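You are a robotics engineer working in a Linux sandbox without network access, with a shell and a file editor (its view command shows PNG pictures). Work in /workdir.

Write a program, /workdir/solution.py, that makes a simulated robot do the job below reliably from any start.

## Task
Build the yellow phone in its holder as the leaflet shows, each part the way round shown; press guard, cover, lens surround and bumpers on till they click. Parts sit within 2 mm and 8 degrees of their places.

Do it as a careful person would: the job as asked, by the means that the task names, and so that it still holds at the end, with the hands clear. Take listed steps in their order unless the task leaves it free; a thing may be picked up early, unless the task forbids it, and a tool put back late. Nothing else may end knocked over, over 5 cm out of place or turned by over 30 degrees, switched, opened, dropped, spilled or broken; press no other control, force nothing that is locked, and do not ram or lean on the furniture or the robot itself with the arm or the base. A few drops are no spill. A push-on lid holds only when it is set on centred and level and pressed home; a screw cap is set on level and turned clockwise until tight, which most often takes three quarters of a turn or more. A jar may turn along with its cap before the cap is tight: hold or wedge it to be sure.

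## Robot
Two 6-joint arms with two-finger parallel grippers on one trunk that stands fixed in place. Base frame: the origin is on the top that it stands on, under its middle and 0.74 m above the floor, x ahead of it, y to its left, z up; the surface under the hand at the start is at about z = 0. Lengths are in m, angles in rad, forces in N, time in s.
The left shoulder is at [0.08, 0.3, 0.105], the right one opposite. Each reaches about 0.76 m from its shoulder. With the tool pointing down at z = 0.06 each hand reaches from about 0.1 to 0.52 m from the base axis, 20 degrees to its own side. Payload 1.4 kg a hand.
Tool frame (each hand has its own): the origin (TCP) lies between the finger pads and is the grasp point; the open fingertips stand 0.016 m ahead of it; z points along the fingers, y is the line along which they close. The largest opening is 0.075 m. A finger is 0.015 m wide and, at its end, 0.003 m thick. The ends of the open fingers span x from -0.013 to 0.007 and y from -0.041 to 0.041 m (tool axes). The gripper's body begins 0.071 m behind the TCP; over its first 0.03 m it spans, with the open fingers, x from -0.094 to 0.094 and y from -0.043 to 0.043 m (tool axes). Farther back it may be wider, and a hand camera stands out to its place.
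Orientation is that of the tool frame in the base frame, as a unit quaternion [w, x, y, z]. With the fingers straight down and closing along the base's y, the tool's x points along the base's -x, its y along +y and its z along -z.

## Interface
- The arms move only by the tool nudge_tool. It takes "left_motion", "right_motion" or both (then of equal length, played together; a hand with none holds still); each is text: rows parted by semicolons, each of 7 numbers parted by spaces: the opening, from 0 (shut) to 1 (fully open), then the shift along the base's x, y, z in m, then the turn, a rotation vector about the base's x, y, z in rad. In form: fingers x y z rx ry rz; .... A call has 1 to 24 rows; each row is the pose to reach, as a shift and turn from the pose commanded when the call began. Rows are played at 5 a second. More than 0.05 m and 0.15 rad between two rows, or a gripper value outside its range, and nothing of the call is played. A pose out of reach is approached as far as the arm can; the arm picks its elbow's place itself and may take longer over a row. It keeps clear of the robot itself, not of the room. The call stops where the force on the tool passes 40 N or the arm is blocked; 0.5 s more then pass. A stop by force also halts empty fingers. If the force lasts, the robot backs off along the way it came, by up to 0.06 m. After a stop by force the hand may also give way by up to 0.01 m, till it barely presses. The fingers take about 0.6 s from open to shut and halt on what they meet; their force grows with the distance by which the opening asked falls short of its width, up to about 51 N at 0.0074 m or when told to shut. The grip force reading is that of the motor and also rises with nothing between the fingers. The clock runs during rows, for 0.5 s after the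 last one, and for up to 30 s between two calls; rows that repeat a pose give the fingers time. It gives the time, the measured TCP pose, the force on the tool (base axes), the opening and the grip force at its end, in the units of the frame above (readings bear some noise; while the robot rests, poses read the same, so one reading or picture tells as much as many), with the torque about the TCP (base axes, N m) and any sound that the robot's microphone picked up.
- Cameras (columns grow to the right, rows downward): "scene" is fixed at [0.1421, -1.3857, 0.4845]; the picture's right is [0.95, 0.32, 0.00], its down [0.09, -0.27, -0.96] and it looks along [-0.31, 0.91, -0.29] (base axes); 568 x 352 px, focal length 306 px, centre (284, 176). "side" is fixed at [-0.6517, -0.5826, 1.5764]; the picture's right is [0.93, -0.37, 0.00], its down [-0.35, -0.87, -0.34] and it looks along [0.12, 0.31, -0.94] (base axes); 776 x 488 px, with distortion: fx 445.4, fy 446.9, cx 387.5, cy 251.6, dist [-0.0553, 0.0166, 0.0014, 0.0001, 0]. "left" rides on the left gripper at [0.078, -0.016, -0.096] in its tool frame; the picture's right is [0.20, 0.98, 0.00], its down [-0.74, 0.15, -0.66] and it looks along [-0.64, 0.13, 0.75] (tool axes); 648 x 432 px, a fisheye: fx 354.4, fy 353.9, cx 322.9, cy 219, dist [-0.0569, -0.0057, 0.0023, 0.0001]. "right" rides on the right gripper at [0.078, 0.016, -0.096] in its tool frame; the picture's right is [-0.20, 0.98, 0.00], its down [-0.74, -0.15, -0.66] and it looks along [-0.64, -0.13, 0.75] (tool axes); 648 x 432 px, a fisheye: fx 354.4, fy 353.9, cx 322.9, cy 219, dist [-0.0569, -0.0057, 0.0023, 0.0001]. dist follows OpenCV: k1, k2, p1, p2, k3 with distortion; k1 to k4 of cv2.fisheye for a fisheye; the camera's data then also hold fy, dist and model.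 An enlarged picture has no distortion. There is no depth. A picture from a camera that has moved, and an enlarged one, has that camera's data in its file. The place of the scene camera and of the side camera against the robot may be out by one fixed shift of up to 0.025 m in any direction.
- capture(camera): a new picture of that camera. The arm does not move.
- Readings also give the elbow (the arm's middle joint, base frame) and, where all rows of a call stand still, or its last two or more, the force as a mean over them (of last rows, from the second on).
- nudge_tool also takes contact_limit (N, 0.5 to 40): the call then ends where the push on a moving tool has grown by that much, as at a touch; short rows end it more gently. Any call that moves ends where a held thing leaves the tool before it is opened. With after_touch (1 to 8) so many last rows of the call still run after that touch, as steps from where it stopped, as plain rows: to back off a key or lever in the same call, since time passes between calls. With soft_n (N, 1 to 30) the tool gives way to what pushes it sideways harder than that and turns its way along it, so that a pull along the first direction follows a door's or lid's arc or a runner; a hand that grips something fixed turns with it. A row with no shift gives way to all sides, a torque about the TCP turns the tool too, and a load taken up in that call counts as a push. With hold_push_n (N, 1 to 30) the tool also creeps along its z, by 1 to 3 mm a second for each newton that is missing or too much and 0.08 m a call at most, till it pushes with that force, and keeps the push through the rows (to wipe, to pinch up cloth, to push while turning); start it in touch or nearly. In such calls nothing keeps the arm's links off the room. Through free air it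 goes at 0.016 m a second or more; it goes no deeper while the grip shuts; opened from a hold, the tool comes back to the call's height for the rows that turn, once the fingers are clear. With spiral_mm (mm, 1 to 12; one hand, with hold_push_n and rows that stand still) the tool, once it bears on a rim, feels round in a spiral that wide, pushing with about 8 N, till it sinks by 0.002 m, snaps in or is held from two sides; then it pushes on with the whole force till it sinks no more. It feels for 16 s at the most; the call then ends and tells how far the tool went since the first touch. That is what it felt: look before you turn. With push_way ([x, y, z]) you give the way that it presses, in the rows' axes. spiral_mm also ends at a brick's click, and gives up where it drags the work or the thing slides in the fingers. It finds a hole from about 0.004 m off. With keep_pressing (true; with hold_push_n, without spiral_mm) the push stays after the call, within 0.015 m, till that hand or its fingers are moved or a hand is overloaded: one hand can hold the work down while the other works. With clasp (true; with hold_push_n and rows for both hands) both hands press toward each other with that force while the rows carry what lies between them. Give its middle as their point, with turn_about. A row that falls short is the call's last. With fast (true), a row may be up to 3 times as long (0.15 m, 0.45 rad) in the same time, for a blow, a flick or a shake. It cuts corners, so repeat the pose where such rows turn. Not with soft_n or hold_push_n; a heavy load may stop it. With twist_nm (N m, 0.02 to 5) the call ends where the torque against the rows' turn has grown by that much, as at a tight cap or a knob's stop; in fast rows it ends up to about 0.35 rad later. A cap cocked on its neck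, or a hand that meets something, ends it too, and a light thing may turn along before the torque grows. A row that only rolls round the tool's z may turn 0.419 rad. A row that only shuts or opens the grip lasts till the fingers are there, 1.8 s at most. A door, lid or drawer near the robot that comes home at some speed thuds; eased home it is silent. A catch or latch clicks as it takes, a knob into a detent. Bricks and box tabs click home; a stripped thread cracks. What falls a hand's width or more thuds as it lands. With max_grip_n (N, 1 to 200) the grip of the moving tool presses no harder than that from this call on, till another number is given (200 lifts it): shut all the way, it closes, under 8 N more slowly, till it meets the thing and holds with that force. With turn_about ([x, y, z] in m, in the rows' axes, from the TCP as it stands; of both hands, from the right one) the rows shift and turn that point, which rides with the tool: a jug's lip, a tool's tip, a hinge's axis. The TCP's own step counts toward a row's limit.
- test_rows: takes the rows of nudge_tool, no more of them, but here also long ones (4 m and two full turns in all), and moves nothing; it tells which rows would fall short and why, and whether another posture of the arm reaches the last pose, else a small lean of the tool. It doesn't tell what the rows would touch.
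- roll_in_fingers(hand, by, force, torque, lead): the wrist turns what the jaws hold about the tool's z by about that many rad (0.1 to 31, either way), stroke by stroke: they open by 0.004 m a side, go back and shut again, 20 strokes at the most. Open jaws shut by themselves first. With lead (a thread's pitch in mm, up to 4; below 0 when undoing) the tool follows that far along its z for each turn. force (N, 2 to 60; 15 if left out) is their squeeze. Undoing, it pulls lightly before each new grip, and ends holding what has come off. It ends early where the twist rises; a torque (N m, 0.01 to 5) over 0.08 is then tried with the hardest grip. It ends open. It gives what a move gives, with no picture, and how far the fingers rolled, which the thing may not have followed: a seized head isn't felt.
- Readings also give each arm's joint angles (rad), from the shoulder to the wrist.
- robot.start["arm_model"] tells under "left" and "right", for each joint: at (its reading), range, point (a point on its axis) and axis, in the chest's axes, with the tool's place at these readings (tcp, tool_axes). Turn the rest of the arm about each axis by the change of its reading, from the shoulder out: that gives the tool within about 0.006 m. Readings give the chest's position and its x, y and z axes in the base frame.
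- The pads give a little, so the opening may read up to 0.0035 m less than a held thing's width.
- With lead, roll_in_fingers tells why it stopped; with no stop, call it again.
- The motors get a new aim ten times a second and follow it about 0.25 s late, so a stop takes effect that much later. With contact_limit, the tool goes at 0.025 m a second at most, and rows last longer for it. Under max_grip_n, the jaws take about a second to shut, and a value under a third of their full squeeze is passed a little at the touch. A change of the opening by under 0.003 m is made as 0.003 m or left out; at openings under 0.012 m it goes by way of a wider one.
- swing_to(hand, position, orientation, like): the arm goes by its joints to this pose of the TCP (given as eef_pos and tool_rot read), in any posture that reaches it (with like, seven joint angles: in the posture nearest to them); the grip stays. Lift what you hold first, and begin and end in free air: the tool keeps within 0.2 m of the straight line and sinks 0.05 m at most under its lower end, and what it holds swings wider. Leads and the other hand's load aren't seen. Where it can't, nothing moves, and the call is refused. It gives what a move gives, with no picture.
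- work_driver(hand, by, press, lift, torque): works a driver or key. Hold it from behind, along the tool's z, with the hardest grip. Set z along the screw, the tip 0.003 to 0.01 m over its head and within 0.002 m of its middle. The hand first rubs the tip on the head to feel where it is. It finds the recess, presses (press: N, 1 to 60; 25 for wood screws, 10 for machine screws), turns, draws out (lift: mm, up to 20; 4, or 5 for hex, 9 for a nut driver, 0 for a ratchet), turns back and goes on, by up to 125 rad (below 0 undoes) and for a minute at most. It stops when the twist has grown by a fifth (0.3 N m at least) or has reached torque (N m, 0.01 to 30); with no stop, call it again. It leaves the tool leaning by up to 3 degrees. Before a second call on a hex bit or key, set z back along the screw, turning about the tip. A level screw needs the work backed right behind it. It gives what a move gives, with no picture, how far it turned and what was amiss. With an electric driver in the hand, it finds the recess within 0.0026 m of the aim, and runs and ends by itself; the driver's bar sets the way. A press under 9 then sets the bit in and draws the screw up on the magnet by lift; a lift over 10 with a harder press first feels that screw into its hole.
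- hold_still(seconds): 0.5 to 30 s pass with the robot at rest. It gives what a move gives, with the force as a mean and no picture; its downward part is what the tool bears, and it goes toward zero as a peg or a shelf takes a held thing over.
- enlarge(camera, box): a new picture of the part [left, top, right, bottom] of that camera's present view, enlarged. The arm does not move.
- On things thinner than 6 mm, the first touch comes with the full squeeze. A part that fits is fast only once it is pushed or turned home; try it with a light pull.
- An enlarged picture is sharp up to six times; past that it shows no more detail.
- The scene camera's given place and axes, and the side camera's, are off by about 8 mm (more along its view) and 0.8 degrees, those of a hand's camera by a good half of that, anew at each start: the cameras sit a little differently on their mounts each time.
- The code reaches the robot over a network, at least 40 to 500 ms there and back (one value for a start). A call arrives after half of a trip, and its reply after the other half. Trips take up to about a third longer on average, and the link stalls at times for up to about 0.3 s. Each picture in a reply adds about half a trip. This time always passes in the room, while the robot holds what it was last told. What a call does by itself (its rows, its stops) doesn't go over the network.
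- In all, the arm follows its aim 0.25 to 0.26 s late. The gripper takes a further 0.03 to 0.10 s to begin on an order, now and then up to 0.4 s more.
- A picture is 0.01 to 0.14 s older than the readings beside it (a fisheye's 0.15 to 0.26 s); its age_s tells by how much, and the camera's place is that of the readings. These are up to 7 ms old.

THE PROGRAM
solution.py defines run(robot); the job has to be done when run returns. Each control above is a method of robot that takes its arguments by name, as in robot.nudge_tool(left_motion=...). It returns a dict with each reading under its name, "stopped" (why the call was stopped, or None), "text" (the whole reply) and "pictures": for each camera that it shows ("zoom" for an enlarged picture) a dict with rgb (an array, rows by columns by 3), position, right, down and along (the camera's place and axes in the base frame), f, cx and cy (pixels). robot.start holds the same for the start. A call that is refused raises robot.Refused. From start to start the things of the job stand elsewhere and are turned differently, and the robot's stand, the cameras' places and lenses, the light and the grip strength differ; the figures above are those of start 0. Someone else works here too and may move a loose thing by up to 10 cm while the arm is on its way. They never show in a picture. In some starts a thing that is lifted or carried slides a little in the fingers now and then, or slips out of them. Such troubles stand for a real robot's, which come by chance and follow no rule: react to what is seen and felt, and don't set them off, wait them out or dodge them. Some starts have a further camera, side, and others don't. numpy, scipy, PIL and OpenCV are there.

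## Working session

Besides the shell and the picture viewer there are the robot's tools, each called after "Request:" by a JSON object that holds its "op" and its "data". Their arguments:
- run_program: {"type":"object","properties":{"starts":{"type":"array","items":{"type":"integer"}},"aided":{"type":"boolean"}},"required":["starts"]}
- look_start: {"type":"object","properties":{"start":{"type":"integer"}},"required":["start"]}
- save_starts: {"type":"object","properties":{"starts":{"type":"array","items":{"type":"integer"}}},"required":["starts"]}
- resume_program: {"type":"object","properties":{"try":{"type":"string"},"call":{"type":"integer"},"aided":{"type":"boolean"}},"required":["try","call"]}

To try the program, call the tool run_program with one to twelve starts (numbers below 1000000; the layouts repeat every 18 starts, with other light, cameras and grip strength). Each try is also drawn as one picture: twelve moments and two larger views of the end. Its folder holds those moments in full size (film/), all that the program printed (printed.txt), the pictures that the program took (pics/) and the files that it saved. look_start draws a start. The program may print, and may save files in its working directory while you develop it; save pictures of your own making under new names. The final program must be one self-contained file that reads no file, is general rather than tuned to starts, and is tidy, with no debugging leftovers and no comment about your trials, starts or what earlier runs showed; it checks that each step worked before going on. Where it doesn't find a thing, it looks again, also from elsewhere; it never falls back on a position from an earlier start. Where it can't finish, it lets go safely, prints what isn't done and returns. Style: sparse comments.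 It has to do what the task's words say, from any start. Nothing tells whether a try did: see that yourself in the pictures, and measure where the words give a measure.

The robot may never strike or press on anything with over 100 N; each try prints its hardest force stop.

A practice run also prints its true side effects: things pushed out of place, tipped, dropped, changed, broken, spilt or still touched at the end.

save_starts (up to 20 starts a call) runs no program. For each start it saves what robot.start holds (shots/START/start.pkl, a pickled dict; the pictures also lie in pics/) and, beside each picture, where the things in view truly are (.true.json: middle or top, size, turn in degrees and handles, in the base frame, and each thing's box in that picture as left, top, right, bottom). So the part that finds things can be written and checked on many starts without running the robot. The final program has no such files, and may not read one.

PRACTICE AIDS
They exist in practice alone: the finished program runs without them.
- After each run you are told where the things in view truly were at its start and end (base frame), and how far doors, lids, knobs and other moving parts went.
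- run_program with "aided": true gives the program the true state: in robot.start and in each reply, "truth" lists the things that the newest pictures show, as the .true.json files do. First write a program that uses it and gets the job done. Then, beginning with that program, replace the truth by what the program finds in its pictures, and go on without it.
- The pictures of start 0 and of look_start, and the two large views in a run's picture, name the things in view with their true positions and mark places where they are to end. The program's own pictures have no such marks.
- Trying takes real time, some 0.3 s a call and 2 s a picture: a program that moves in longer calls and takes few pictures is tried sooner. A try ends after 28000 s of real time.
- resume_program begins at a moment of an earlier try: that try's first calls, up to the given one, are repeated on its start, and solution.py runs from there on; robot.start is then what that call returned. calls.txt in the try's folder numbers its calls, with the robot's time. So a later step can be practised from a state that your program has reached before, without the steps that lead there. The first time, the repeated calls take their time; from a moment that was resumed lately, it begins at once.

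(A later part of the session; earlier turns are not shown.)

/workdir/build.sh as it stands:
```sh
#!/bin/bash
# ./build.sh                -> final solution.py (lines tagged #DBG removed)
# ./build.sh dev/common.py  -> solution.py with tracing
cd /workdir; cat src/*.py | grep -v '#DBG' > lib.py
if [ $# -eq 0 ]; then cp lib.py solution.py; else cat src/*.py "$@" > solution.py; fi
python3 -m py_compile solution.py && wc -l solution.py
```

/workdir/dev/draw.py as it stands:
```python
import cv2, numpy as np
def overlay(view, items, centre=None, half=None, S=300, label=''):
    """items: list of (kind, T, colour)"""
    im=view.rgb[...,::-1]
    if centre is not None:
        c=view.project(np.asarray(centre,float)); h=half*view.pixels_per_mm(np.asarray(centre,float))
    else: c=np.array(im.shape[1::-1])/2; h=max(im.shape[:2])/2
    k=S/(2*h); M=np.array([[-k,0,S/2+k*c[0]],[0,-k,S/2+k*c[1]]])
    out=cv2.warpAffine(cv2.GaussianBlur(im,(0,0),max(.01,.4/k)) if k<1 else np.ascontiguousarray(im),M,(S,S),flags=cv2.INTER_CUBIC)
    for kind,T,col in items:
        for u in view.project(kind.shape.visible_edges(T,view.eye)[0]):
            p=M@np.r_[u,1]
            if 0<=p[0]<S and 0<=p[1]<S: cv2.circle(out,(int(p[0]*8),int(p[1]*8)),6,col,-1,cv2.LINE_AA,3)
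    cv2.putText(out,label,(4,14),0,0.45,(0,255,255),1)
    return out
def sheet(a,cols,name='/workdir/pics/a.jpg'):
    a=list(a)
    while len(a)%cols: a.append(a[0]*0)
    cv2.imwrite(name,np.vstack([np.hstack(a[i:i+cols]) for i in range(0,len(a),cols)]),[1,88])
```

```bash
cd /workdir && cat src/k_work.py
```

```text
class Job:
    """Both arms and what they know of the bench."""

    def __init__(self, robot):
        self.bench = Bench()
        self.arms = [Arm(robot, side, self.bench.fixed) for side in ('left', 'right')]
        self.refuted = []

    @property
    def clicked(self):
        return any(arm.clicked for arm in self.arms)

    def go(self, arm, T, grip=None):
        """Rises, crosses over and comes down to T, with the other arm out of the way."""
        for other in self.arms:
            if other is not arm:
                park(other)
        step = gap(T, arm.tool)
        if norm(step[:2]) > 6 or norm(step[3:]) > 0.1:
            if arm.tool[2, 3] < CRUISE - 3:
                arm.rise(CRUISE - arm.tool[2, 3])
            arm.travel(shifted(T, max(CRUISE - T[2, 3], 0) * Z), grip, rest=0)
        if not arm.line(T, grip, pace=10, rest=1):
            arm.bar(T)

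    def nearest(self, point):
        return sorted(self.arms, key=lambda arm: norm(point - arm.shoulder) + 60 * arm.parked)

    def face(self, point, height, rolls, arms=None):
        """Brings a hand to look at a point; gives its arm, or None."""
        for arm in arms or self.nearest(point):
            for T in facing(arm, point, height, rolls):
                try:
                    self.go(arm, T, OPEN)
                    return arm
                except Trouble:
                    continue
        return None

    def look(self, arm, point, radius, rough, *without):
        """An enlarged view round a point. What it shows of the phone or the mat corrects the hand's pose."""
        view = arm.look(point, radius)
        others = self.bench.solids(point, 2 * radius, *without)
        if arm.load:
            others += placed(arm.load.part.kind.shape.solids, arm.tool @ arm.load.hold)
        covered = any(part.seated and part.kind is COVER for part in self.bench.parts)
        doubt, reaches = ([3, 3, 2.5] + [0.5 * DEG] * 3, (7, 4, 2, 1, 0.5)) if rough else (
            [1, 1, 1] + [0.2 * DEG] * 3, (2, 1, 0.5))
        trust = (1, 0, 0) if OUTER.covers(point[None])[0] and radius < 100 else (1, 0.3, 0.6)
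        fit = arm.fit_rig(view, doubt, reaches, trust, covered, others)
        trace('  rig %.2f' % fit.support, fit.count, gap(fit.T, arm.tool)[:3], gap(fit.T, arm.tool)[3:] / DEG, 'sd', np.sqrt(np.diag(fit.covariance))[:3])  #DBG
        arm.height_known = fit.count > 30 and fit.support > 0.4 and fit.covariance[2, 2] < 0.25
        if fit.count > 30 and fit.support > 0.4:
            if rough and fit.count > 80 and len(arm.sightings) < 30:
                arm.note_sighting(fit)
            arm.local = gap(fit.T, arm.true_pose(arm.q, arm.errors))
        view.T = arm.camera
        return view

    def adopt(self, found):
        """Takes the best finds for the parts that are not yet known."""
        for part in by_worth(found):
            if self.bench.lacks(part.kind) and not any(overlap(part, other) for other in self.bench.parts) and not any(
                    other.kind is part.kind and overlap(part, other) for other in self.refuted):
                self.bench.add(part)
                trace('  adopt', describe(part))  #DBG

    def survey(self):
        """Finds the phone with both hands, then the leaflet and the parts."""
        for arm in self.arms:
            park(arm)
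        views = []
        for arm, other in zip(self.arms, self.arms[::-1]):
            park(other)
            settle_in(arm)
            for point in tiles(arm):
                if not any(norm(point - seen) < 1 for _, seen, _ in views) and self.face(point, 150, (0, 1.3, -1.3), [arm]):
                    views.append((arm, point, self.look(arm, point, 110, True)))
                    log('tile', arm, views[-1][2], P=point)  #DBG
        foot = find_leaflet([view for _, _, view in views])
        trace('leaflet', foot is not None and foot[:2, 3])  #DBG
        if foot is not None:
            self.bench.add_leaflet(foot)
        for thorough in (False, True):
            kinds = [kind for kind in KINDS if self.bench.lacks(kind)]
            self.adopt([part for arm, point, view in views if kinds
                        for part in sift(Sight(view, arm, self.bench), kinds, point, (340, 340), thorough)
                        if thorough or part.sure])

    def search(self, kind, near):
        """Looks for a part, first near a point and then ever farther from it."""
        found = []
        points = np.unique(tiles(self.arms[0]) + tiles(self.arms[1]), axis=0) + np.array([30, 50, 0]) * (len(self.refuted) % 3 - 1)
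        for point in [np.r_[near[:2], MAT_TOP]] + sorted(points, key=lambda point: norm(point - near)):
            rolls = np.roll((0, 1.3, -1.3), len(self.refuted))
            if arm := self.face(point, 150, rolls):
                sight = Sight(self.look(arm, point, 110, True), arm, self.bench)
                found += [part for part in sift(sight, [kind], point, (340, 340), True)
                          if not any(other.kind is kind and overlap(part, other) for other in self.refuted)]
                log('search', arm, sight.view, P=point, parts=found[-3:])  #DBG
                if any(part.sure for part in found):
                    break
        self.adopt(by_worth(found)[:1] if any(part.sure for part in found) else found)
        if not found:
            self.refuted.clear()

    def inspect(self, part):
        """Has a close look at a part, from more sides if in doubt. Gives it as it truly lies, or None."""
        kind, point = part.kind, part.middle
        self.bench.parts.remove(part)
        rivals = [other for other in KINDS if 0.6 < other.radius / kind.radius < 1.6 and (
            self.bench.lacks(other) or any(known.kind is other and not known.sure for known in self.bench.parts))]
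        sights, guesses, best = [], [], None
        for rolls in ((0, 0.7, -0.7), (1.3, 1.8, 0.7), (-1.3, -1.8, -0.7)):
            if arm := self.face(point, 55, rolls):
                sights.append(Sight(self.look(arm, point, max(60, kind.radius + 20), True), arm, self.bench))
                guesses += sights[-1].examine(rivals, part)[:6]
                best = next(iter(by_worth(agreed(sights, guesses) if sights[1:] else guesses)), None)
                trace('  inspect', describe(best))  #DBG
                log('inspect', arm, sights[-1].view, parts=[best])  #DBG
                if not best or best.worth < 0 or plain(best, sights):
                    break
        if best and best.kind is BUMPER:
            sight = max(sights, key=lambda sight: abs(sight.facing(best)))
            if sight.closed_end_shows(best) != (sight.facing(best) > 0):
                best.T = sights[-1].laid(BUMPER, BUMPER.twins(best.T)[0]).T
        if best and best.support > 0.4 and best.share > min(0, 0.7 - best.support):
            if not self.bench.lacks(best.kind):
                self.bench.parts.remove(min((known for known in self.bench.parts if known.kind is best.kind and not known.seated),
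                                            key=lambda known: known.worth))
            self.bench.add(best)
            if best.kind is kind:
                return best
        self.refuted.append(part)
        return None

    def feel_ground(self, arm, T):
        """Learns the hand's height by touching what lies under the open fingers at T."""
        relief, tips = self.bench.relief(), hand_points(arm.opening - 0.6, arm.opening, 0)
        for depth in range(5, 14, 4):
            arm.line(shifted(T, (relief.lift(T, tips) - depth) * Z), pace=2, rest=1)
            if arm.read[2, 3] - arm.aim[2, 3] > 3:
                trace('  ground', relief.lift(arm.tool, tips))  #DBG
                arm.local[2] += np.clip(relief.lift(arm.tool, tips), -4, 4)
                return

    def track(self, arm, move, rough):
        """Finds the part anew from the hand that is about to take it."""
        part = move.part
        sight = Sight(self.look(arm, part.middle, max(60, part.kind.radius + 15), rough, part), arm, self.bench, [part])
        shift, spin = (3, 4) if rough else (1.5, 2)
        doubt = doubt_in(pose(), (shift, shift, 0.05), (0.1, 0.1, spin)) if part.flat else doubt_in(
            pose(), (shift, shift, 0.5), [spin] * 3)
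        seen = sight.follow(part, 2 * shift, doubt)
        trace('  track', describe(seen), gap(seen.T, part.T)[:3], gap(seen.T, part.T)[3:] / DEG)  #DBG
        log('track', arm, sight.view, parts=[seen])  #DBG
        if seen.support < 0.35 or seen.share < -0.55 or seen.T[:3, 2] @ part.T[:3, 2] < 0.7:
            raise Trouble(f'the {part.kind.name} is not as it was')
        part.T = seen.T
        return part.T @ inv(move.hold)

    def pick(self, move):
        arm, part = move.arm, move.part
        tool = part.T @ inv(move.hold)
        up = unit(Z - tool[:3, 1] * tool[2, 1])
        self.go(arm, shifted(tool, 18 * up), move.opening)
        tool, between = self.track(arm, move, True), False
        for _ in range(5):
            if not between:
                arm.line(shifted(tool, (part.kind.size[2] + 5) * up), pace=4)
                arm.settle(shifted(tool, (part.kind.size[2] + 5) * up), 1)
                tool = self.track(arm, move, False)
                if not arm.line(tool, pace=3):
                    arm.bar(tool)
                if part.flat and not arm.height_known and part.bottom < 1:
                    self.feel_ground(arm, tool)
            between = arm.settle(tool, 0.6, 0.35, min(2 + (move.opening - move.width) / 4, 4))
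            tool = self.track(arm, move, False)
            miss = gap(tool, arm.tool)[:3] @ tool[:3, :3]
            trace('  miss', miss)  #DBG
            if (abs(miss) < (1.2, 1, 0.6 if part.kind.chunky else 0.45)).all():
                break
        arm.fingers(0, max_grip_n=5 if part.kind is BUMPER else 18)
        arm.fingers(0)
        trace('  held', arm.opening, move.width)  #DBG
        if not -(4.5 if part.kind is BUMPER else 2.2) < arm.opening - move.width < 1.2:
            arm.barred.append(tool)
            raise Trouble(f'the fingers did not get hold of the {part.kind.name}')
        # The pads have centred the part and squared it to themselves.
        hold = inv(arm.tool) @ part.T
        way = hold[:3, :3] @ move.hold[1, :3]
        hold = shifted(hold, spin=np.cross(way, Y) * (Z + X if part.kind.symmetry else X))
        move.hold = shifted(hold, -apply(hold, part.kind.body.z[1] / 2 * Z)[1] * Y)
        arm.load = move
        self.bench.parts.remove(part)
        arm.rise(8, pace=4)

    def shove(self, part, options):
        """Pushes a part along the ground with the shut fingers."""
        for arm in self.arms:
            park(arm)
        for arm, (start, end) in options[:200]:
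            inward = unit((arm.shoulder - start[:3, 3]) * (1, 1, 0))
            above = shifted(start, CRUISE * Z)
            if arm.allows(shifted(np.array([shifted(above, -70 * inward), above, start, end]), 4 * inward)):
                break
        else:
            raise Trouble(f'no way to take the {part.kind.name}')
        trace('===== shove', arm.side, start[:3, 3], end[:3, 3], start[:3, 2])  #DBG
        move = Move(arm, part, inv(start) @ part.T, 0, 0, None, 0)
        self.go(arm, shifted(start, 20 * Z), 0)
        off = gap(self.track(arm, move, True), start)[:3] * (1, 1, 0)
        arm.settle(shifted(start, off + (part.kind.size[2] + 5) * Z), 1)
        arm.line(shifted(start, off - 3 * Z), pace=3, rest=1)
        arm.line(shifted(end, off - 2 * Z), pace=4, rest=1)
        part.T = shifted(part.T, end[:3, 3] - start[:3, 3])
        arm.line(shifted(arm.tool, 4 * unit(start[:3, 3] - end[:3, 3])), pace=4)

    def in_hand(self, arm, move, view, prior, rough):
        """The hold as the view shows it."""
        part, tool = Part(move.part.kind, arm.tool @ move.hold), arm.tool
        sight = Sight(view, arm, self.bench)
        if rough:
            seen = sight.follow(part, 4, doubt_in(tool, (1.5, 0.3, 1.5), (0.5, 6, 0.7)), tool[:3, 1])
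            slide = gap(seen.T, part.T)
            if norm(slide[:3]) > 1.2 or norm(slide[3:]) > 3 * DEG:
                prior = inv(tool) @ seen.T
            trace('  slide', describe(seen), slide[:3], slide[3:] / DEG)  #DBG
            part = seen
        seen = sight.judge(part.kind, part.T, doubt_in(tool, (0.4, 0.25, 0.25), (0.3, 0.6, 0.6)), (1, 0.6, 0.4), tool @ prior)
        move.hold = inv(tool) @ seen.T
        trace('  in hand', describe(seen), gap(move.hold, prior)[:3], gap(move.hold, prior)[3:] / DEG)  #DBG
        log('in hand', arm, view, parts=[seen])  #DBG
        return prior

    def let_go(self, arm):
        """Opens just enough. Fingers that jam on something would lift it, so they try again higher up."""
        move, opening = arm.load, min(arm.load.width + 2.6, OPEN)
        for _ in range(4):
            move.part.T, arm.load = arm.tool @ move.hold, None
            arm.fingers(opening, max_grip_n=200)
            arm.fingers(opening)
            if arm.opening > opening - 0.8:
                break
            trace('  JAMMED', arm.opening, opening)  #DBG
            arm.fingers(0)
            arm.rise(2, pace=1)
        self.bench.parts.append(move.part)
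        arm.rise(14, pace=3)

    def stage(self, move):
        """Sets the held part down on the mat."""
        arm, relief = move.arm, self.bench.relief()
        self.go(arm, shifted(move.goal @ inv(move.hold), 10 * Z))
        view = self.look(arm, arm.tool[:3, 3], 65, True)
        self.in_hand(arm, move, view, move.hold, True)
        goal = move.goal if tilt_of(move.goal @ inv(move.hold)) > 139 * DEG else arm.tool @ move.hold
        tool = goal @ inv(move.hold)
        points = np.vstack([move.outline, hand_points(move.width, move.width + 3, 0)])
        tool = shifted(tool, relief.lift(tool, points) * Z)
        arm.settle(shifted(tool, 2 * Z), 1)
        arm.line(shifted(tool, -1.2 * Z), pace=1, rest=1)
        self.let_go(arm)

    def line_up(self, move, prior, height, rough=False):
        """Looks at the held part and gives its miss from the pose at that height over its goal."""
        arm, goal = move.arm, move.goal
        view = self.look(arm, goal[:3, 3] + 5 * Z, view_radius(move.part.kind, goal), rough)
        prior[:] = self.in_hand(arm, move, view, prior, rough)
        miss = gap(shifted(goal, height * Z), arm.tool @ move.hold)
        trace('  miss', miss[:3], miss[3:] / DEG)  #DBG
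        return norm(miss[:2]) + abs(miss[5]) * move.part.kind.radius / 2, -miss[2]

    def insert(self, move):
        """Lines the held part up over its place, and lowers it in or lets it drop the last bit."""
        arm, kind, relief, prior = move.arm, move.part.kind, self.bench.relief(), move.hold.copy()

        def at(height):
            return shifted(move.goal @ inv(move.hold), height * Z)

        high = max(kind.mouth, move.clear(relief)) + 2.5
        self.go(arm, at(high + 3))
        self.line_up(move, prior, high + 3, True)
        caught = True
        for k in range(7):
            low = max(kind.mouth, move.drop(relief)) + 0.8
            if caught and high > low + 3:
                for _ in range(3):
                    arm.settle(at(high), 0.5)
                    if self.line_up(move, prior, high)[0] < 0.6:
                        break
                arm.line(at(low), pace=2)
            arm.settle(at(low), 0.35, 0.45)
            aside, above = self.line_up(move, prior, low)
            caught = above > 1.3
            trace('  down %.1f/%.1f/%.1f' % (high, low, above))  #DBG
            if aside < 0.36 + 0.07 * k and above < 0.7 + 0.1 * k:
                break
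        drop = move.drop(relief)
        trace('  drop', drop, 'mouth', kind.mouth)  #DBG
        if drop < kind.mouth - 0.5:
            arm.circle(at(drop - 1.5), np.r_[0, 1, 2, 2.5, np.linspace(3, 0, 12)], 0.15)
            if drop > 0.5:
                arm.circle(at(drop + 0.3), np.linspace(2, 0, 8))
        self.let_go(arm)

    def touch(self, arm, top, height):
        """Comes down lightly on something; if the hand strays on the way, again with that made up for."""
        aim = top
        for k in range(3):
            if k:
                trace('  STRAY', gap(arm.tool, top)[:2])  #DBG
                aim = shifted(aim, 0.8 * gap(top, arm.tool)[:3] * (1, 1, 0))
                arm.rise(height + 4, pace=4)
            arm.settle(shifted(aim, height * Z), 0.7)
            arm.line(shifted(aim, -5 * Z), pace=2, rest=1)
            if norm(gap(top, arm.tool)[:2]) < 2.2:
                break

    def push(self, arm, top, most):
        """Presses ever harder, keeping the hand from tipping, till it clicks."""
        lean = np.zeros(3)
        for depth in range(13, 100, 7):
            if self.clicked or arm.force[2] > most or not arm.line(shifted(top, -depth * Z, lean), pace=3, rest=1):
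                break
            lean += gap(top, arm.tool)[3:]
        arm.line(shifted(top, -4 * Z), pace=8, rest=1)

    def seat(self, part):
        """Presses a part home, rubbing it about if it sits too high, and checks that it is in."""
        kind, goal = part.kind, nearest_place(part)
        point, radius = goal[:3, 3] + 3 * Z, view_radius(part.kind, goal)
        part.T = goal
        options = [(*pressing_pose(arm, part, self.bench.relief(), self.bench.relief(part)), arm) for arm in self.arms]
        _, top, opening, arm = min(options, key=lambda option: option[0])
        if top is None:
            raise Trouble(f'no way to press the {kind.name}')
        if arm.parked:
            self.go(arm, shifted(top, 20 * Z), OPEN)
        for rub in (0, 4, 6):
            sight = Sight(self.look(arm, point, radius, not arm.local.any(), part), arm, self.bench, [part])
            seen = sight.follow(Part(kind, shifted(goal, kind.clicks * Z)), 3, doubt_in(goal, (1.5, 1.5, 0.7), (4, 4, 4)))
            off = gap(seen.T, goal)
            trace('  left', describe(seen), off[:3], off[3:] / DEG)  #DBG
            log('left', arm, sight.view, parts=[seen])  #DBG
            if seen.support < 0.3 or not lies_at(seen, goal):
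                break
            self.go(arm, shifted(top, 9 * Z), opening)
            self.look(arm, point, radius, True)
            if rub:
                self.touch(arm, shifted(top, off[:3] * (1, 1, 0)), 5 + kind.clicks)
                arm.circle(shifted(top, -3 * Z), np.r_[0, 1, 2, 3, [rub] * 6, np.linspace(rub, 0, 12)], 0)
                arm.rise(8, pace=4)
            self.touch(arm, top, 3 + kind.clicks)
            if kind.clicks:
                self.push(arm, top, kind.push)
                part.seated = self.clicked
                trace('  pressed', rub, '0', self.clicked, arm.side)  #DBG
            else:
                self.look(arm, point, radius, False)
                heights = heights_over(part, arm.tool)
                part.seated = heights.min() < 1.1 and heights.max() > -1.1 and off[2] < 2 and norm(off[3:5]) < 5.5 * DEG
                trace('  pressed', rub, 'high %.2f %.2f' % (heights.min(), heights.max()), gap(arm.tool, top)[:2])  #DBG
            arm.rise(16, pace=5)
            if part.seated:
                return
            arm.fingers(OPEN)
            if not kind.clicks and heights.max() < -1.4:
                self.bench.parts.remove(part)
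                self.refuted.append(part)
                raise Trouble(f'the {kind.name} is not where it seemed to be')
        part.T = seen.T if seen.support > 0.3 else goal
        raise Trouble(f'the {kind.name} did not go home')

    def free_hands(self):
        """Sets down what a hand still holds, and lifts it clear."""
        for arm in self.arms:
            if arm.load:
                part = arm.load.part
                spot = min(free_spots([arm], part.kind, self.bench.relief()), key=lambda spot: norm(spot - arm.tool[:3, 3]))
                arm.load.goal = pose(spot + 5 * Z, (arm.tool @ arm.load.hold)[:3, :3])
                self.stage(arm.load)
            elif not arm.parked and arm.tool[2, 3] < CRUISE - 3:
                arm.fingers(max(arm.grip, min(arm.opening + 4, OPEN)) if arm.opening > 3 else arm.grip, max_grip_n=200)
                arm.rise(CRUISE - arm.tool[2, 3], pace=6)

    def install(self, kind, place):
        near, coaxed = place[:3, 3], False
        for arm in self.arms:
            arm.clicked, arm.barred = False, []
        for _ in range(16):
            try:
                self.free_hands()
                loose = [part for part in self.bench.parts if part.kind is kind and not part.seated]
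                if not loose:
                    self.search(kind, near)
                    continue
                part = min(loose, key=lambda part: norm(part.middle - place[:3, 3]))
                near = part.middle
                if not (part := self.inspect(part)):
                    continue
                planner = Planner(self.arms, self.bench, part, place)
                move = planner.plan(part)
                if lies_at(part, place) and not (move and coaxed):
                    coaxed = True
                    return self.seat(part)
                if not move:
                    for arm in self.arms:
                        arm.barred.clear()
                    self.shove(part, planner.shoves(part))
                    continue
                trace('=====', kind.name, move.arm.side, 'final' if move.final else 'relay', 'cost %.1f' % move.cost, 'hold', move.hold[:3, 3], 'tilts', 180 - tilt_of(part.T @ inv(move.hold)) / DEG, 180 - tilt_of(move.goal @ inv(move.hold)) / DEG, move.width, move.opening, move.goal[:3, 3])  #DBG
                self.pick(move)
                self.arms[0].clicked = self.arms[1].clicked = coaxed = False
                if not move.final:
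                    self.stage(move)
                    continue
                self.insert(move)
                coaxed = True
                return self.seat(part)
            except Slipped as trouble:
                print(f'{kind.name}: it slipped out of the fingers')
                trace('!!! slipped')  #DBG
                fallen = trouble.args[0]
                fallen.T = shifted(fallen.T, self.bench.relief().lift(fallen.T, kind.hull) * Z)
                self.bench.parts.append(fallen)
            except Trouble as trouble:
                print(f'{kind.name}: {trouble}')
                trace('!!!', trouble)  #DBG
        raise Trouble(f'the {kind.name} is not in its place')


def nearest_place(part):
    """Of the poses that are right for a part, the one nearest to its own."""
    places = [T for place in part.kind.places for T in part.kind.alike(place)]
    return min(places, key=lambda T: norm(gap(T, part.T) * (1, 1, 1, 10, 10, 10)))


def lies_at(part, place):
    """Whether a part is so near its place that a finger can coax it in."""
    offs = gap(part.kind.alike(place), part.T)
    return norm(offs[0, :2]) < 5 and norm(offs[:, 3:]).min() < 25 * DEG


def heights_over(part, tool):
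    """How far the shut fingers stand over a part, were they a little off to this side or that."""
    relief = Relief()
    relief.add(part)
    return -relief.lift(shifted(tool, 0.7 * np.array([X, Y, -X, -Y])), hand_points(-0.6, 0, 0))


def view_radius(kind, goal):
    """Wide enough to show the part and the nearer end of the phone."""
    return max(45, kind.radius + 15, 92 - abs(goal[1, 3]))


def run(robot):
    job = Job(robot)
    steps = [(kind, place) for kind in KINDS for place in kind.places]
    try:
        job.survey()
        while steps:
            job.install(*steps[0])
            steps.pop(0)
    except (Trouble, robot.Refused) as trouble:
        print(f'Gave up: {trouble}. Not built in:', ', '.join(kind.name for kind, _ in steps))
    for step in (job.free_hands, *(partial(park, arm) for arm in job.arms)):
        try:
            step()
        except (Trouble, robot.Refused) as trouble:
            print(trouble)
```

```bash
cd /workdir && cat dev/common.py dev/e22.py dev/p.py dev/v.py dev/ed.py
```

```text
import pickle, time, traceback
np.set_printoptions(precision=2, suppress=True, linewidth=220)
TRACE = open('trace.txt', 'w'); LOGF = open('log.pkl', 'wb'); COUNT = [0, 0]; T0 = time.time()
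def trace(*a):
    print(*a, file=TRACE, flush=True)
def describe(p):
    if p is None: return 'none'
    return '%s %s t%.0f y%.0f w%.0f sh%.2f su%.2f' % (p.kind.name, p.middle.round(1), tilt_of(p.T) / DEG, np.arctan2(p.T[1, 0], p.T[0, 0]) / DEG, p.worth, p.share, p.support)
def log(tag, arm, view, parts=(), **kw):
    jpg = cv2.imencode('.png', view.rgb, [cv2.IMWRITE_PNG_COMPRESSION, 1])[1]
    bench = JOB[0].bench
    pickle.dump(dict(tag=tag, side=arm.side, png=jpg, cam=(dict(f=view.f[0], fy=view.f[1], cx=view.centre[0] + .5, cy=view.centre[1] + .5, dist=view.dist), view.T),
                     tool=view.T @ inv(arm.mount(arm.errors)), opening=arm.opening, parts=[(p.kind.name, p.T) for p in parts if p], balance=np.median(arm.balance, 0),
                     bench=[(p.kind.name, p.T, p.seated) for p in bench.parts], stands=bench.stands, leaflet=bench.leaflet, **kw), LOGF); LOGF.flush()
    trace('  [pic %d %s]' % (COUNT[0], tag)); COUNT[0] += 1
_play = Arm.play
def _traced_play(self, path, grip=None, **options):
    whole = 'slip'
    try:
        whole = _play(self, path, grip, **options)
        return whole
    finally:
        off = gap(path[-1], self.read)
        extra = [l for l in self.reply['text'].split('\n') if l and not l.startswith(('left_', 'right_', 'chest', 'clock', 'left joints', 'right joints', 'stops so far'))]
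        trace('.%.0f' % self.reply['clock'], self.side[0], len(path), options or '', self.tool[:3, 3].round(1), 'off', off[:3].round(1), (off[3:] / DEG).round(1), 'F', self.force, 'op %.1f' % self.opening,
              '' if whole is True else 'BROKEN', extra or '')
Arm.play = _traced_play
JOB = []
_init = Job.__init__
def _job_init(self, robot):
    _init(self, robot); JOB.append(self)
Job.__init__ = _job_init
_run = run
def run(robot):
    try:
        _run(robot)
    except Exception:
        trace(traceback.format_exc()); raise
    finally:
        import resource; trace('END real %.0f s, cpu %.0f s, %d MB' % (time.time() - T0, time.process_time(), resource.getrusage(0).ru_maxrss / 1024))
def _run(robot):
    job = Job(robot); job.survey()
    _f = Arm.fingers
    def fingers(self, grip, **o):
        if o.get('max_grip_n') == 5:
            for g in (7.5, 20, 6.5, 20, 5.5, 20, 4.5, 20, 6.5):
                _f(self, g, max_grip_n=200); trace('  EXP', g, self.opening, self.reply[self.side + '_grasp_force'])
            for n in (5, 8, 12):
                _f(self, 0, max_grip_n=n); trace('  EXP shut', n, self.opening, self.reply[self.side + '_grasp_force'])
                _f(self, 0); trace('  EXP shut', n, self.opening, self.reply[self.side + '_grasp_force'])
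            _f(self, 20, max_grip_n=200); _f(self, 6.5)
        return _f(self, grip, **o)
    Arm.fingers = fingers
    place = BUMPER.places[0]
    part = min((p for p in job.bench.parts if p.kind is BUMPER), key=lambda p: norm(p.middle - job.arms[1].shoulder))
    for _ in range(6):
        try:
            job.free_hands()
            part = job.inspect(part)
            if not part: break
            planner = Planner(job.arms, job.bench, part, place); move = planner.plan(part)
            if not move:
                job.shove(part, planner.shoves(part)); continue
            trace('===== plan', move.arm.side, move.cost, move.final)
            job.pick(move)
            if move.final: break
            job.stage(move)
        except Trouble as t:
            trace('!!!', t)
    job.free_hands()
"""compact per-part report: dev/p.py RUNPREFIX"""
import sys,glob,re
for d in sorted(glob.glob('/workdir/runs/'+sys.argv[1]+'*')):
    print('##',d.split('/')[-1]); line=''; clock='0'; prev=''
    def nums(s): return [float(x) for x in re.findall(r'-?\d+\.?\d*(?:e-?\d+)?',s)]
    for l in open(d+'/trace.txt'):
        l=l.rstrip()
        if l.startswith('.'):
            clock=l.split()[0][1:]
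            if 'BROKEN' in l: line+=' BROKEN'+('(F)' if 'force' in l else '(R)' if 'reach' in l else '')
            if 'snap' in l: line+=' SNAP'
            if 'thud' in l: line+=' THUD'
        elif l.startswith('====='):
            if line: print(line)
            m=re.match(r'===== (.*) (left|right) (final|relay) cost (\S+) hold (\[.*?\]) tilts (\S+) (\S+) (\S+)',l)
            line='%s %s %s %s c%s t%.0f/%.0f w%.0f'%(clock,m[1].split()[0 if m[1][:2] in('lo','bl','la','se','po') else -1][:6],m[2][0],m[3][0],m[4],float(m[6]),float(m[7]),float(m[8]))
        elif l.startswith('  miss'):
            n=nums(l)
            line+=' g' if len(n)==3 else ' m%.1f'%(n[0]**2+n[1]**2)**.5
        elif l.startswith('  held'): n=nums(l); line+=' h%+.1f'%(n[0]-n[1])
        elif l.startswith('  slide'):
            n=nums(l)[-6:]; s,r=sum(x*x for x in n[:3])**.5,sum(x*x for x in n[3:])**.5
            if s>1.2 or r>3: line+=' SLIDE%.1f/%.0f'%(s,r)
        elif l.startswith('  down'): line+=' '+l.strip().split(' | ')[0].replace(' ','')
        elif l.startswith('  drop'): line+=' d%.1f'%nums(l)[0]
        elif l.startswith('  left'):
            n=nums(l)[-6:]; line+=' L(%.1f %.1f %.1f t%.0f y%.0f)'%(*n[:3],(n[3]**2+n[4]**2)**.5,n[5])
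        elif l.startswith('  pressed'): n=nums(l); line+=' P%d:%.1f'%(n[0],n[1])
        elif l.startswith('!!!'): line+=' !!'+l[4:60]
        elif 'JAMMED' in l: line+=' JAMMED'
        elif 'search]' in l: line+=' s' if not line.endswith('s') else 's'
        elif l.startswith(('END','Traceback')) or 'Error' in l: line+=' '+clock+' '+l
    print(line)
"""dev/v.py RUN cols size i[:half[:raw]] ... -> pics/a.jpg"""
import sys, pickle, glob; sys.path[:0]=['/workdir','/workdir/dev']
import cv2, numpy as np
from lib import *
from draw import *
def load(run):
    d=run if '/' in run else glob.glob('/workdir/runs/'+run+'*')[0]
    f=open(d+'/log.pkl','rb'); out=[]
    while True:
        try: out.append(pickle.load(f))
        except Exception: break
    return out
K={k.name:k for k in KINDS}
def view_of(e):
    c=dict(e['cam'][0]); c['rgb']=cv2.imdecode(e['png'],1)
    return View(c,e['cam'][1])
if __name__=='__main__':
    L=load(sys.argv[1]); ims=[]; S=int(sys.argv[3])
    args=[]
    for a in sys.argv[4:]:
        p=a.split(':')
        if '-' in p[0]:
            lo,hi=p[0].split('-'); args+=[[str(i)]+p[1:] for i in range(int(lo),int(hi)+1)]
        else: args.append(p)
    for p in args:
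        e=L[int(p[0])]; v=view_of(e)
        items=[(K[n],T,(0,255,0)) for n,T in e['parts']]
        half=float(p[1]) if len(p)>1 and p[1] else None
        centre=None
        if half:
            centre=apply(items[0][1],items[0][0].middle) if items else e.get('P',e['tool'][:3,3])
        elif e['tag'] in('tile','search'): items+=[(K[n],T,(255,0,255)) for n,T,_ in e['bench']]
        if len(p)>2: items=[]
        ims.append(overlay(v,items,centre,half,S,'%s %s %s'%(p[0],e['tag'],e['side'][0])))
    sheet(ims,int(sys.argv[2]))
def sub(path, old, new, count=1):
    path='/workdir/src/'+path if '/' not in path else path
    s=open(path).read()
    assert old in s, (path, old[:70])
    open(path,'w').write(s.replace(old,new,count))
def between(path, a, b, new):
    path='/workdir/src/'+path if '/' not in path else path
    s=open(path).read(); i=s.index(a); j=s.index(b,i) if b else len(s)
    open(path,'w').write(s[:i]+new+s[j:])
```

```bash
cd /workdir && ls runs | tail -8; for s in 9 10 27; do echo "## $s"; grep -v '^\.' runs/026_start$s/trace.txt | grep -v '  rig' | tail -32 | cut -c1-170; done
```

```text
023_start3
023_start6
023_start9
024_start9
025_start9
026_start10
026_start27
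026_start9
## 9
  adopt earpiece [-87.8 179.2  11.7] t0 y152 w466 sh0.64 su1.00
  adopt blue camera [ 10.2 293.5   3.9] t0 y38 w437 sh0.56 su0.92
  adopt selfie camera [113.6 285.    3. ] t0 y16 w311 sh0.78 su0.78
  adopt bumper [-242.8 -256.3    3. ] t0 y-6 w264 sh0.73 su0.84
  adopt vibration motor [-121.8  176.    11.7] t0 y56 w264 sh0.56 su0.81
  adopt bumper [ -99.8 -288.9    3. ] t180 y12 w274 sh0.70 su1.00
  adopt bumper [-106.4 -243.8   12. ] t0 y12 w211 sh0.61 su0.72
  adopt bumper [-162.1  -96.1    3. ] t180 y0 w187 sh0.59 su0.95
  inspect bumper [-245.8 -256.3    3. ] t0 y3 w314 sh0.75 su0.94
  [pic 23 inspect]
  even 0.99 facing 0.98
!!! the left hand cannot reach [-250. -330.   45.]
  inspect bumper [-243.3 -269.8    3. ] t180 y11 w120 sh0.54 su0.59
  [pic 24 inspect]
  inspect bumper [-240.1 -260.7    5.2] t90 y-148 w48 sh0.54 su0.38
  [pic 25 inspect]
  inspect bumper [-244.3 -264.2    5.6] t74 y-1 w46 sh0.56 su0.50
  [pic 26 inspect]
  even 0.81 facing -0.71
!!! the left hand cannot reach [-232. -319.   44.]
  inspect bumper [-246.4 -256.     3. ] t0 y6 w291 sh0.74 su0.88
  [pic 27 inspect]
  even 0.98 facing 0.97
!!! the left hand cannot reach [-251. -330.   45.]
  inspect bumper [-242.4 -269.1    3. ] t180 y4 w143 sh0.56 su0.66
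  [pic 28 inspect]
  inspect bumper [-239.4 -261.     5.2] t90 y-147 w49 sh0.53 su0.38
  [pic 29 inspect]
  inspect bumper [-242.7 -268.9    3. ] t180 y4 w32 sh0.21 su0.31
  [pic 30 inspect]
  even 0.90 facing -0.73
END real 320 s, cpu 145 s, 386 MB
## 10
  adopt blue camera [163.2  -3.3  12.9] t0 y-18 w370 sh0.57 su0.83
  adopt earpiece [-51.  114.3  11.7] t0 y36 w369 sh0.70 su0.80
  adopt bumper [-134.1  121.7   12. ] t180 y9 w250 sh0.56 su0.99
  adopt bumper [-134.8 -128.    12. ] t180 y-9 w205 sh0.57 su1.00
  adopt selfie camera [122.2 153.9  12.1] t0 y94 w186 sh0.53 su0.63
  adopt bumper [-125.7 -212.9   12. ] t0 y11 w160 sh0.59 su0.63
  adopt bumper [-115.7 -180.2   12. ] t180 y-9 w148 sh0.62 su0.71
  inspect bumper [-125.9 -212.8   12. ] t0 y0 w215 sh0.68 su0.75
  [pic 18 inspect]
  even 0.98 facing 0.97
!!! the left hand cannot reach [-131. -282.   54.]
  inspect bumper [-125.9 -212.7   12. ] t0 y-8 w231 sh0.68 su0.79
  [pic 19 inspect]
  even 0.98 facing 0.97
!!! the left hand cannot reach [-131. -282.   54.]
  inspect bumper [-125.9 -212.7   12. ] t0 y3 w229 sh0.68 su0.79
  [pic 20 inspect]
  even 0.98 facing 0.97
!!! the left hand cannot reach [-131. -282.   54.]
  inspect bumper [-125.9 -212.7   12. ] t0 y12 w221 sh0.69 su0.77
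  [pic 21 inspect]
  even 0.98 facing 0.97
!!! the left hand cannot reach [-131. -282.   54.]
  inspect bumper [-125.9 -212.7   12. ] t0 y12 w229 sh0.68 su0.79
  [pic 22 inspect]
  even 0.97 facing 0.97
!!! the left hand cannot reach [-131. -282.   54.]
  inspect bumper [-125.9 -212.7   12. ] t0 y9 w224 sh0.67 su0.78
  [pic 23 inspect]
  even 0.98 facing 0.97
!!! the left hand cannot reach [-131. -282.   54.]
END real 464 s, cpu 276 s, 271 MB
## 27
  [pic 20 tile]
  [pic 21 tile]
  [pic 22 tile]
leaflet [197.74  28.95]
  adopt cover [110.1   0.1  18.5] t0 y-0 w7304 sh0.75 su0.89
  adopt battery [ 119.1 -140.8   12.7] t0 y-42 w3714 sh0.61 su0.96
  adopt guard [ 80.4 204.9  17.8] t0 y-0 w2110 sh0.75 su0.99
  adopt logic board [ 80.  135.1  17.5] t0 y0 w1886 sh0.65 su0.76
  adopt lens surround [  95.2 -214.6   17.7] t0 y180 w746 sh0.57 su0.84
  adopt loudspeaker [ -14.1 -103.    12.5] t0 y127 w707 sh0.77 su0.86
  adopt port board [  -5.  -169.8   18. ] t0 y-0 w495 sh0.64 su0.73
  adopt large camera [ 21.2 245.9  12.7] t0 y43 w463 sh0.62 su0.78
  adopt blue camera [ 10.3 293.6   3.9] t0 y37 w409 sh0.55 su0.90
  adopt earpiece [-87.8 179.3  11.8] t0 y152 w373 sh0.60 su0.90
  adopt vibration motor [-121.9  176.3   11.7] t0 y55 w318 sh0.56 su0.87
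  adopt bumper [-242.6 -256.2    3. ] t0 y3 w282 sh0.74 su0.88
  adopt selfie camera [113.6 284.9   3. ] t0 y15 w268 sh0.77 su0.72
  adopt bumper [ -99.8 -288.9    3. ] t180 y-1 w278 sh0.74 su1.00
  adopt bumper [-107.1 -243.7   12. ] t180 y2 w231 sh0.64 su0.92
  adopt bumper [-162.2  -95.8    3. ] t180 y-3 w220 sh0.51 su0.92
  inspect bumper [-246.5 -255.8    2.9] t0 y11 w295 sh0.75 su0.90
  [pic 23 inspect]
  even 0.98 facing 0.97
!!! the left hand cannot reach [-251. -330.   45.]
  inspect bumper [-243.3 -271.4    5.2] t90 y60 w66 sh0.44 su0.43
  [pic 24 inspect]
  inspect bumper [-239.4 -261.3    5.3] t97 y27 w8 sh0.54 su0.43
  [pic 25 inspect]
  inspect bumper [-246.3 -267.3    4.4] t104 y-6 w-6 sh0.50 su0.27
  [pic 26 inspect]
  even 0.61 facing 0.74
END real 249 s, cpu 90 s, 378 MB
```

```bash
cd /workdir && ./build.sh >/dev/null; python3 dev/v.py 026_start9 4 400 23 24 25 26 23:25 24:25 25:25 26:25; grep -n -A40 'pic 23' runs/026_start9/trace.txt | cut -c1-220 | head -40
```

```text
127:  [pic 23 inspect]
128-  even 0.99 facing 0.98
129-.177 r 1  [-212.5 -263.8   82.5] off [ 2.3 -3.3 -2.5] [ 0.1 -0.2  0. ] F [ 0.6 -0.3 -0.9] op 75.0  
130-.180 r 10  [-153.6 -361.7  149.1] off [1.4 0.6 0.9] [-0.2 -0.1 -0.3] F [-0.5  1.2 -0.8] op 75.0  
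131-!!! the left hand cannot reach [-250. -330.   45.]
132-.187 l 24  [-256.6 -148.6  106.3] off [-1.4 -0.8  1.2] [ 0.  -0.3 -0.1] F [-1.   1.5 -0.6] op 75.0  
133-.188 l 2  [-257.3 -148.8  106.4] off [-0.7 -0.6  1.1] [ 0.  -0.3 -0.1] F [ 1.2  1.1 -0.5] op 75.0  
134-  rig 0.00 0 [0. 0. 0.] [-0.  0. -0.] sd [3.  3.  2.5]
135-  inspect bumper [-243.3 -269.8    3. ] t180 y11 w120 sh0.54 su0.59
136-  [pic 24 inspect]
137-.194 l 21  [-259.4 -150.   105.3] off [1.4 0.6 2.2] [-0.3  0.   0.4] F [ 0.7 -2.5  0.3] op 75.0  
138-.195 l 2  [-258.5 -149.6  105.1] off [0.4 0.2 2.4] [-0.4  0.1  0.2] F [ 0.2 -1.   0.7] op 75.0  
139-  rig 0.00 0 [0. 0. 0.] [-0. -0.  0.] sd [3.  3.  2.5]
140-  inspect bumper [-240.1 -260.7    5.2] t90 y-148 w48 sh0.54 su0.38
141-  [pic 25 inspect]
142-.202 l 24  [-254.4 -141.8  107.5] off [-1.7 -0.3 -0.1] [-0.  -0.3 -0. ] F [ 0.2  1.8 -0.2] op 75.0  
143-.203 l 2  [-257.3 -150.1  110. ] off [-0.7  0.7 -2.5] [ 0.2 -0.1  0.1] F [0.4 0.7 0.6] op 75.0  
144-.204 l 2  [-257.2 -150.1  110. ] off [-0.8  0.7 -2.5] [ 0.2 -0.1  0.1] F [ 0.4 -0.5  0.6] op 75.0  
145-  rig 0.00 0 [0. 0. 0.] [ 0.  0. -0.] sd [3.  3.  2.5]
146-  inspect bumper [-244.3 -264.2    5.6] t74 y-1 w46 sh0.56 su0.50
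147-  [pic 26 inspect]
148-  even 0.81 facing -0.71
149-.221 l 24  [-59.2 429.1 142. ] off [-1.7 -2.1  1.1] [-0.5  0.2  0.2] F [2.3 1.  2.2] op 75.0  
150-.223 l 5  [-136.1  477.1  148.8] off [-0.9 -2.6  1.3] [-0.4  0.1  0.2] F [ 0.9 -0.1  0.5] op 75.0  
151-!!! the left hand cannot reach [-232. -319.   44.]
152-.226 r 10  [-211.6 -274.9   68.4] off [-1.2  0.3 -1.4] [ 0.3 -0.   0.4] F [ 1.1 -0.8  0.4] op 75.0  
153-.227 r 2  [-211.6 -274.9   68.4] off [-1.2  0.2 -1.4] [ 0.3 -0.   0.4] F [0.5 0.6 0.1] op 75.0  
154-  rig 0.00 0 [-0.  0.  0.] [0. 0. 0.] sd [3.  3.  2.5]
155-  inspect bumper [-246.4 -256.     3. ] t0 y6 w291 sh0.74 su0.88
156-  [pic 27 inspect]
157-  even 0.98 facing 0.97
158-.258 r 1  [-210.  -276.7   80. ] off [-0.7 -1.8  0. ] [-0.1 -0.2  0.1] F [-0.6  0.3 -0.8] op 75.0  
159-.261 r 10  [-150.9 -359.8  147.1] off [-1.3 -1.3  3. ] [-0.1 -0.4 -0.1] F [-2.7  1.6 -1.8] op 75.0  
160-!!! the left hand cannot reach [-251. -330.   45.]
161-.268 l 24  [-258.9 -147.8  109.1] off [ 0.4 -1.2 -1.6] [ 0.7 -0.1 -0.1] F [ 0.5  2.9 -1.4] op 75.0  
162-.269 l 2  [-258.8 -147.7  109.2] off [ 0.3 -1.2 -1.7] [ 0.7 -0.1 -0.1] F [-0.5  0.7  0.2] op 75.0  
163-  rig 0.00 0 [0. 0. 0.] [-0. -0. -0.] sd [3.  3.  2.5]
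164-  inspect bumper [-242.4 -269.1    3. ] t180 y4 w143 sh0.56 su0.66
165-  [pic 28 inspect]
166-.275 l 21  [-259.9 -149.   105.9] off [ 1.4 -0.   1.5] [-0.3 -0.  -0.1] F [ 0.  -3.4  1.5] op 75.0  
```

View /workdir/pics/a.jpg

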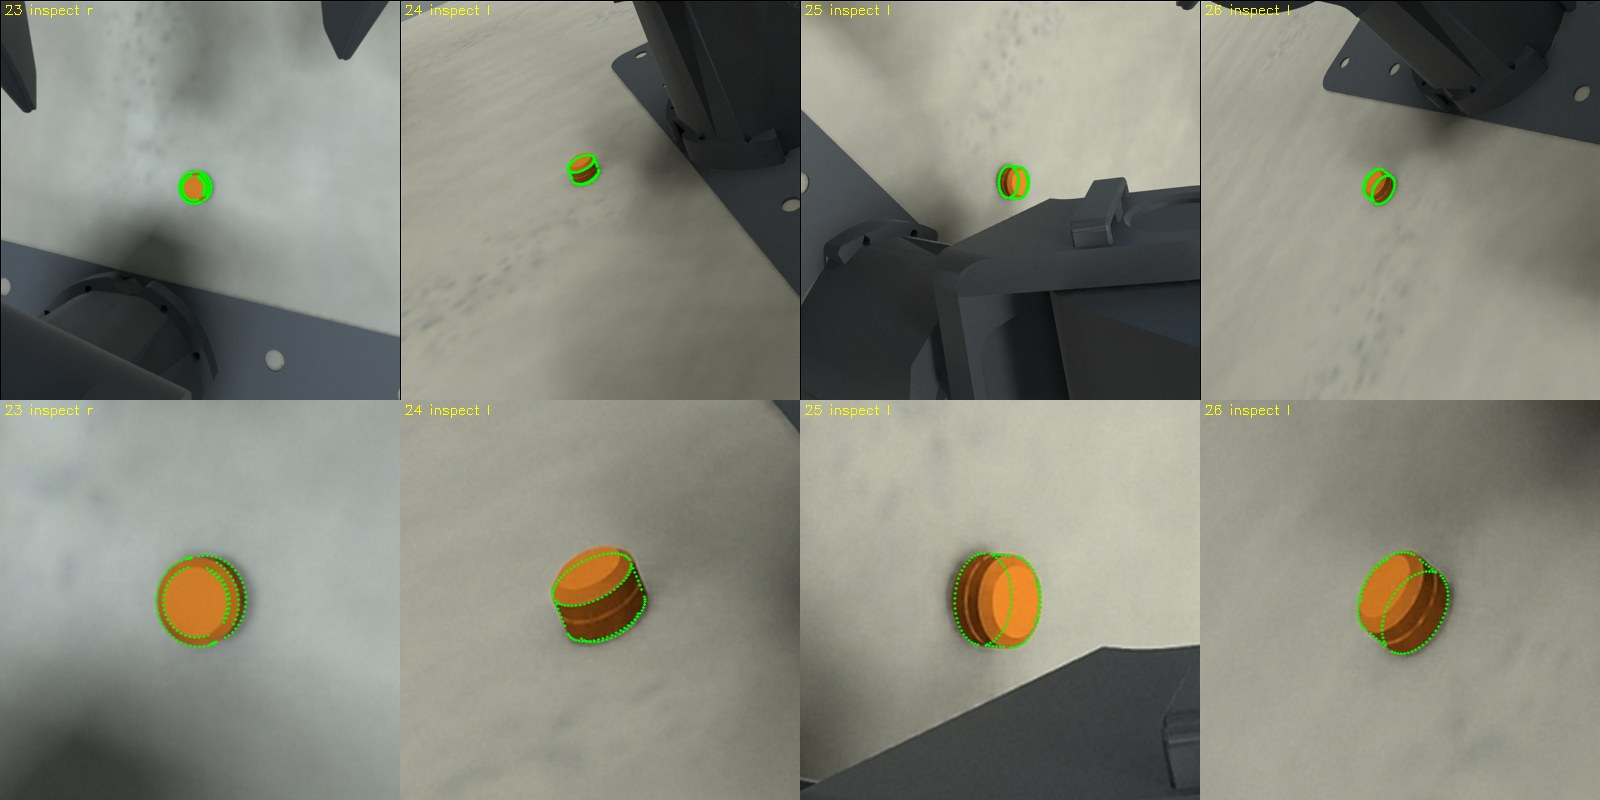

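```bash
cd /workdir && cat dev/t20.py; cat dev/h.py | head -50
```

```text
from off import *
for s,p in ((9,(127,-317)),(10,(144,-273)),(16,(138,-241)),(6,None)):
    bench,arms,F=layout(s)
    if p:
        bench.parts=[q for q in bench.parts if q.kind is BUMPER and norm(q.middle[:2]+F[:2]-p)>20]
        P=Part(BUMPER,pose(np.r_[p,9 if s==10 else 0]-F)); bench.parts.append(P)
    else: P=[q for q in bench.parts if q.kind is BLUE][0]
    t=time.time(); pl=Planner(arms,bench,P,P.kind.places[0]); print(s,P.middle,pl.plan(P)); o=pl.shoves(P); print(len(o),time.time()-t)
    for a,T in o[:8]+o[50:51]+o[199:200]: print('  ',a.side,T[0,:3,3]-P.middle,T[1,:3,3]-T[0,:3,3],T[0,:3,2],a.chain.room(a.joints_for(T)[0]))
import sys; sys.path[:0]=['/workdir','/workdir/dev']
from v import *
import time
np.set_printoptions(precision=2,suppress=True,linewidth=200)
class FakeArm:
    def __init__(s,e):
        s.opening=e['opening']; s.errors=None; s.balance=[e['balance']]*3; s._m=inv(e['tool'])@e['cam'][1]; s.tool=e['tool']
    def mount(s,_): return s._m
    def ahead(s,p): return p[...,0]>-255
    hand_solids=Arm.hand_solids; hand_hulls=Arm.hand_hulls
def bench_of(e):
    b=Bench(); b.leaflet=e['leaflet']; b.stands=list(e['stands'])
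    for st in b.stands: b.fixed.paint(st,STAND)
    for n,T,seated in e['bench']:
        p=Part(K[n],T); p.seated=seated; b.parts.append(p)
    return b
def part_of(e,i=0): return Part(K[e['parts'][i][0]],e['parts'][i][1])
def sight_of(e):
    b=bench_of(e); wo=[]
    if e['parts'] and e['tag']!='tile':
        p=part_of(e); wo=[q for q in b.parts if q.kind is p.kind and norm(q.middle-p.middle)<8]
    return Sight(view_of(e),FakeArm(e),b,wo)
def describe(p):
    if p is None: return 'none'
    return '%s %s t%.0f y%.0f w%.0f sh%.2f su%.2f' % (p.kind.name[:7], p.middle.round(1), tilt_of(p.T) / DEG, np.arctan2(p.T[1, 0], p.T[0, 0]) / DEG, p.worth, p.share, p.support)
import types, json
def arms_of(s,bench):
    import off
    _,arms,F=off.layout(s%18)
    for a in arms: a.relief=bench.fixed
    return arms
def full_bench(e):
    b=bench_of(e)
    if b.leaflet is not None:
        a,c=b.leaflet[0],b.leaflet[1]; d=unit(c-a)
        b.add_leaflet(pose((a+c)/2,turn(Z*(np.arctan2(d[1],d[0])-np.pi/2))))
    return b
def mdesc(m):
    if not m: return 'none'
    return '%s %s c%.1f t%.0f/%.0f hold %s open %.1f goal %s'%(m.arm.side[0],'F' if m.final else 'r',m.cost,180-tilt_of(m.part.T@inv(m.hold))/DEG,180-tilt_of(m.goal@inv(m.hold))/DEG,m.hold[:3,3].round(1),m.opening,m.goal[:3,3].round())
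```

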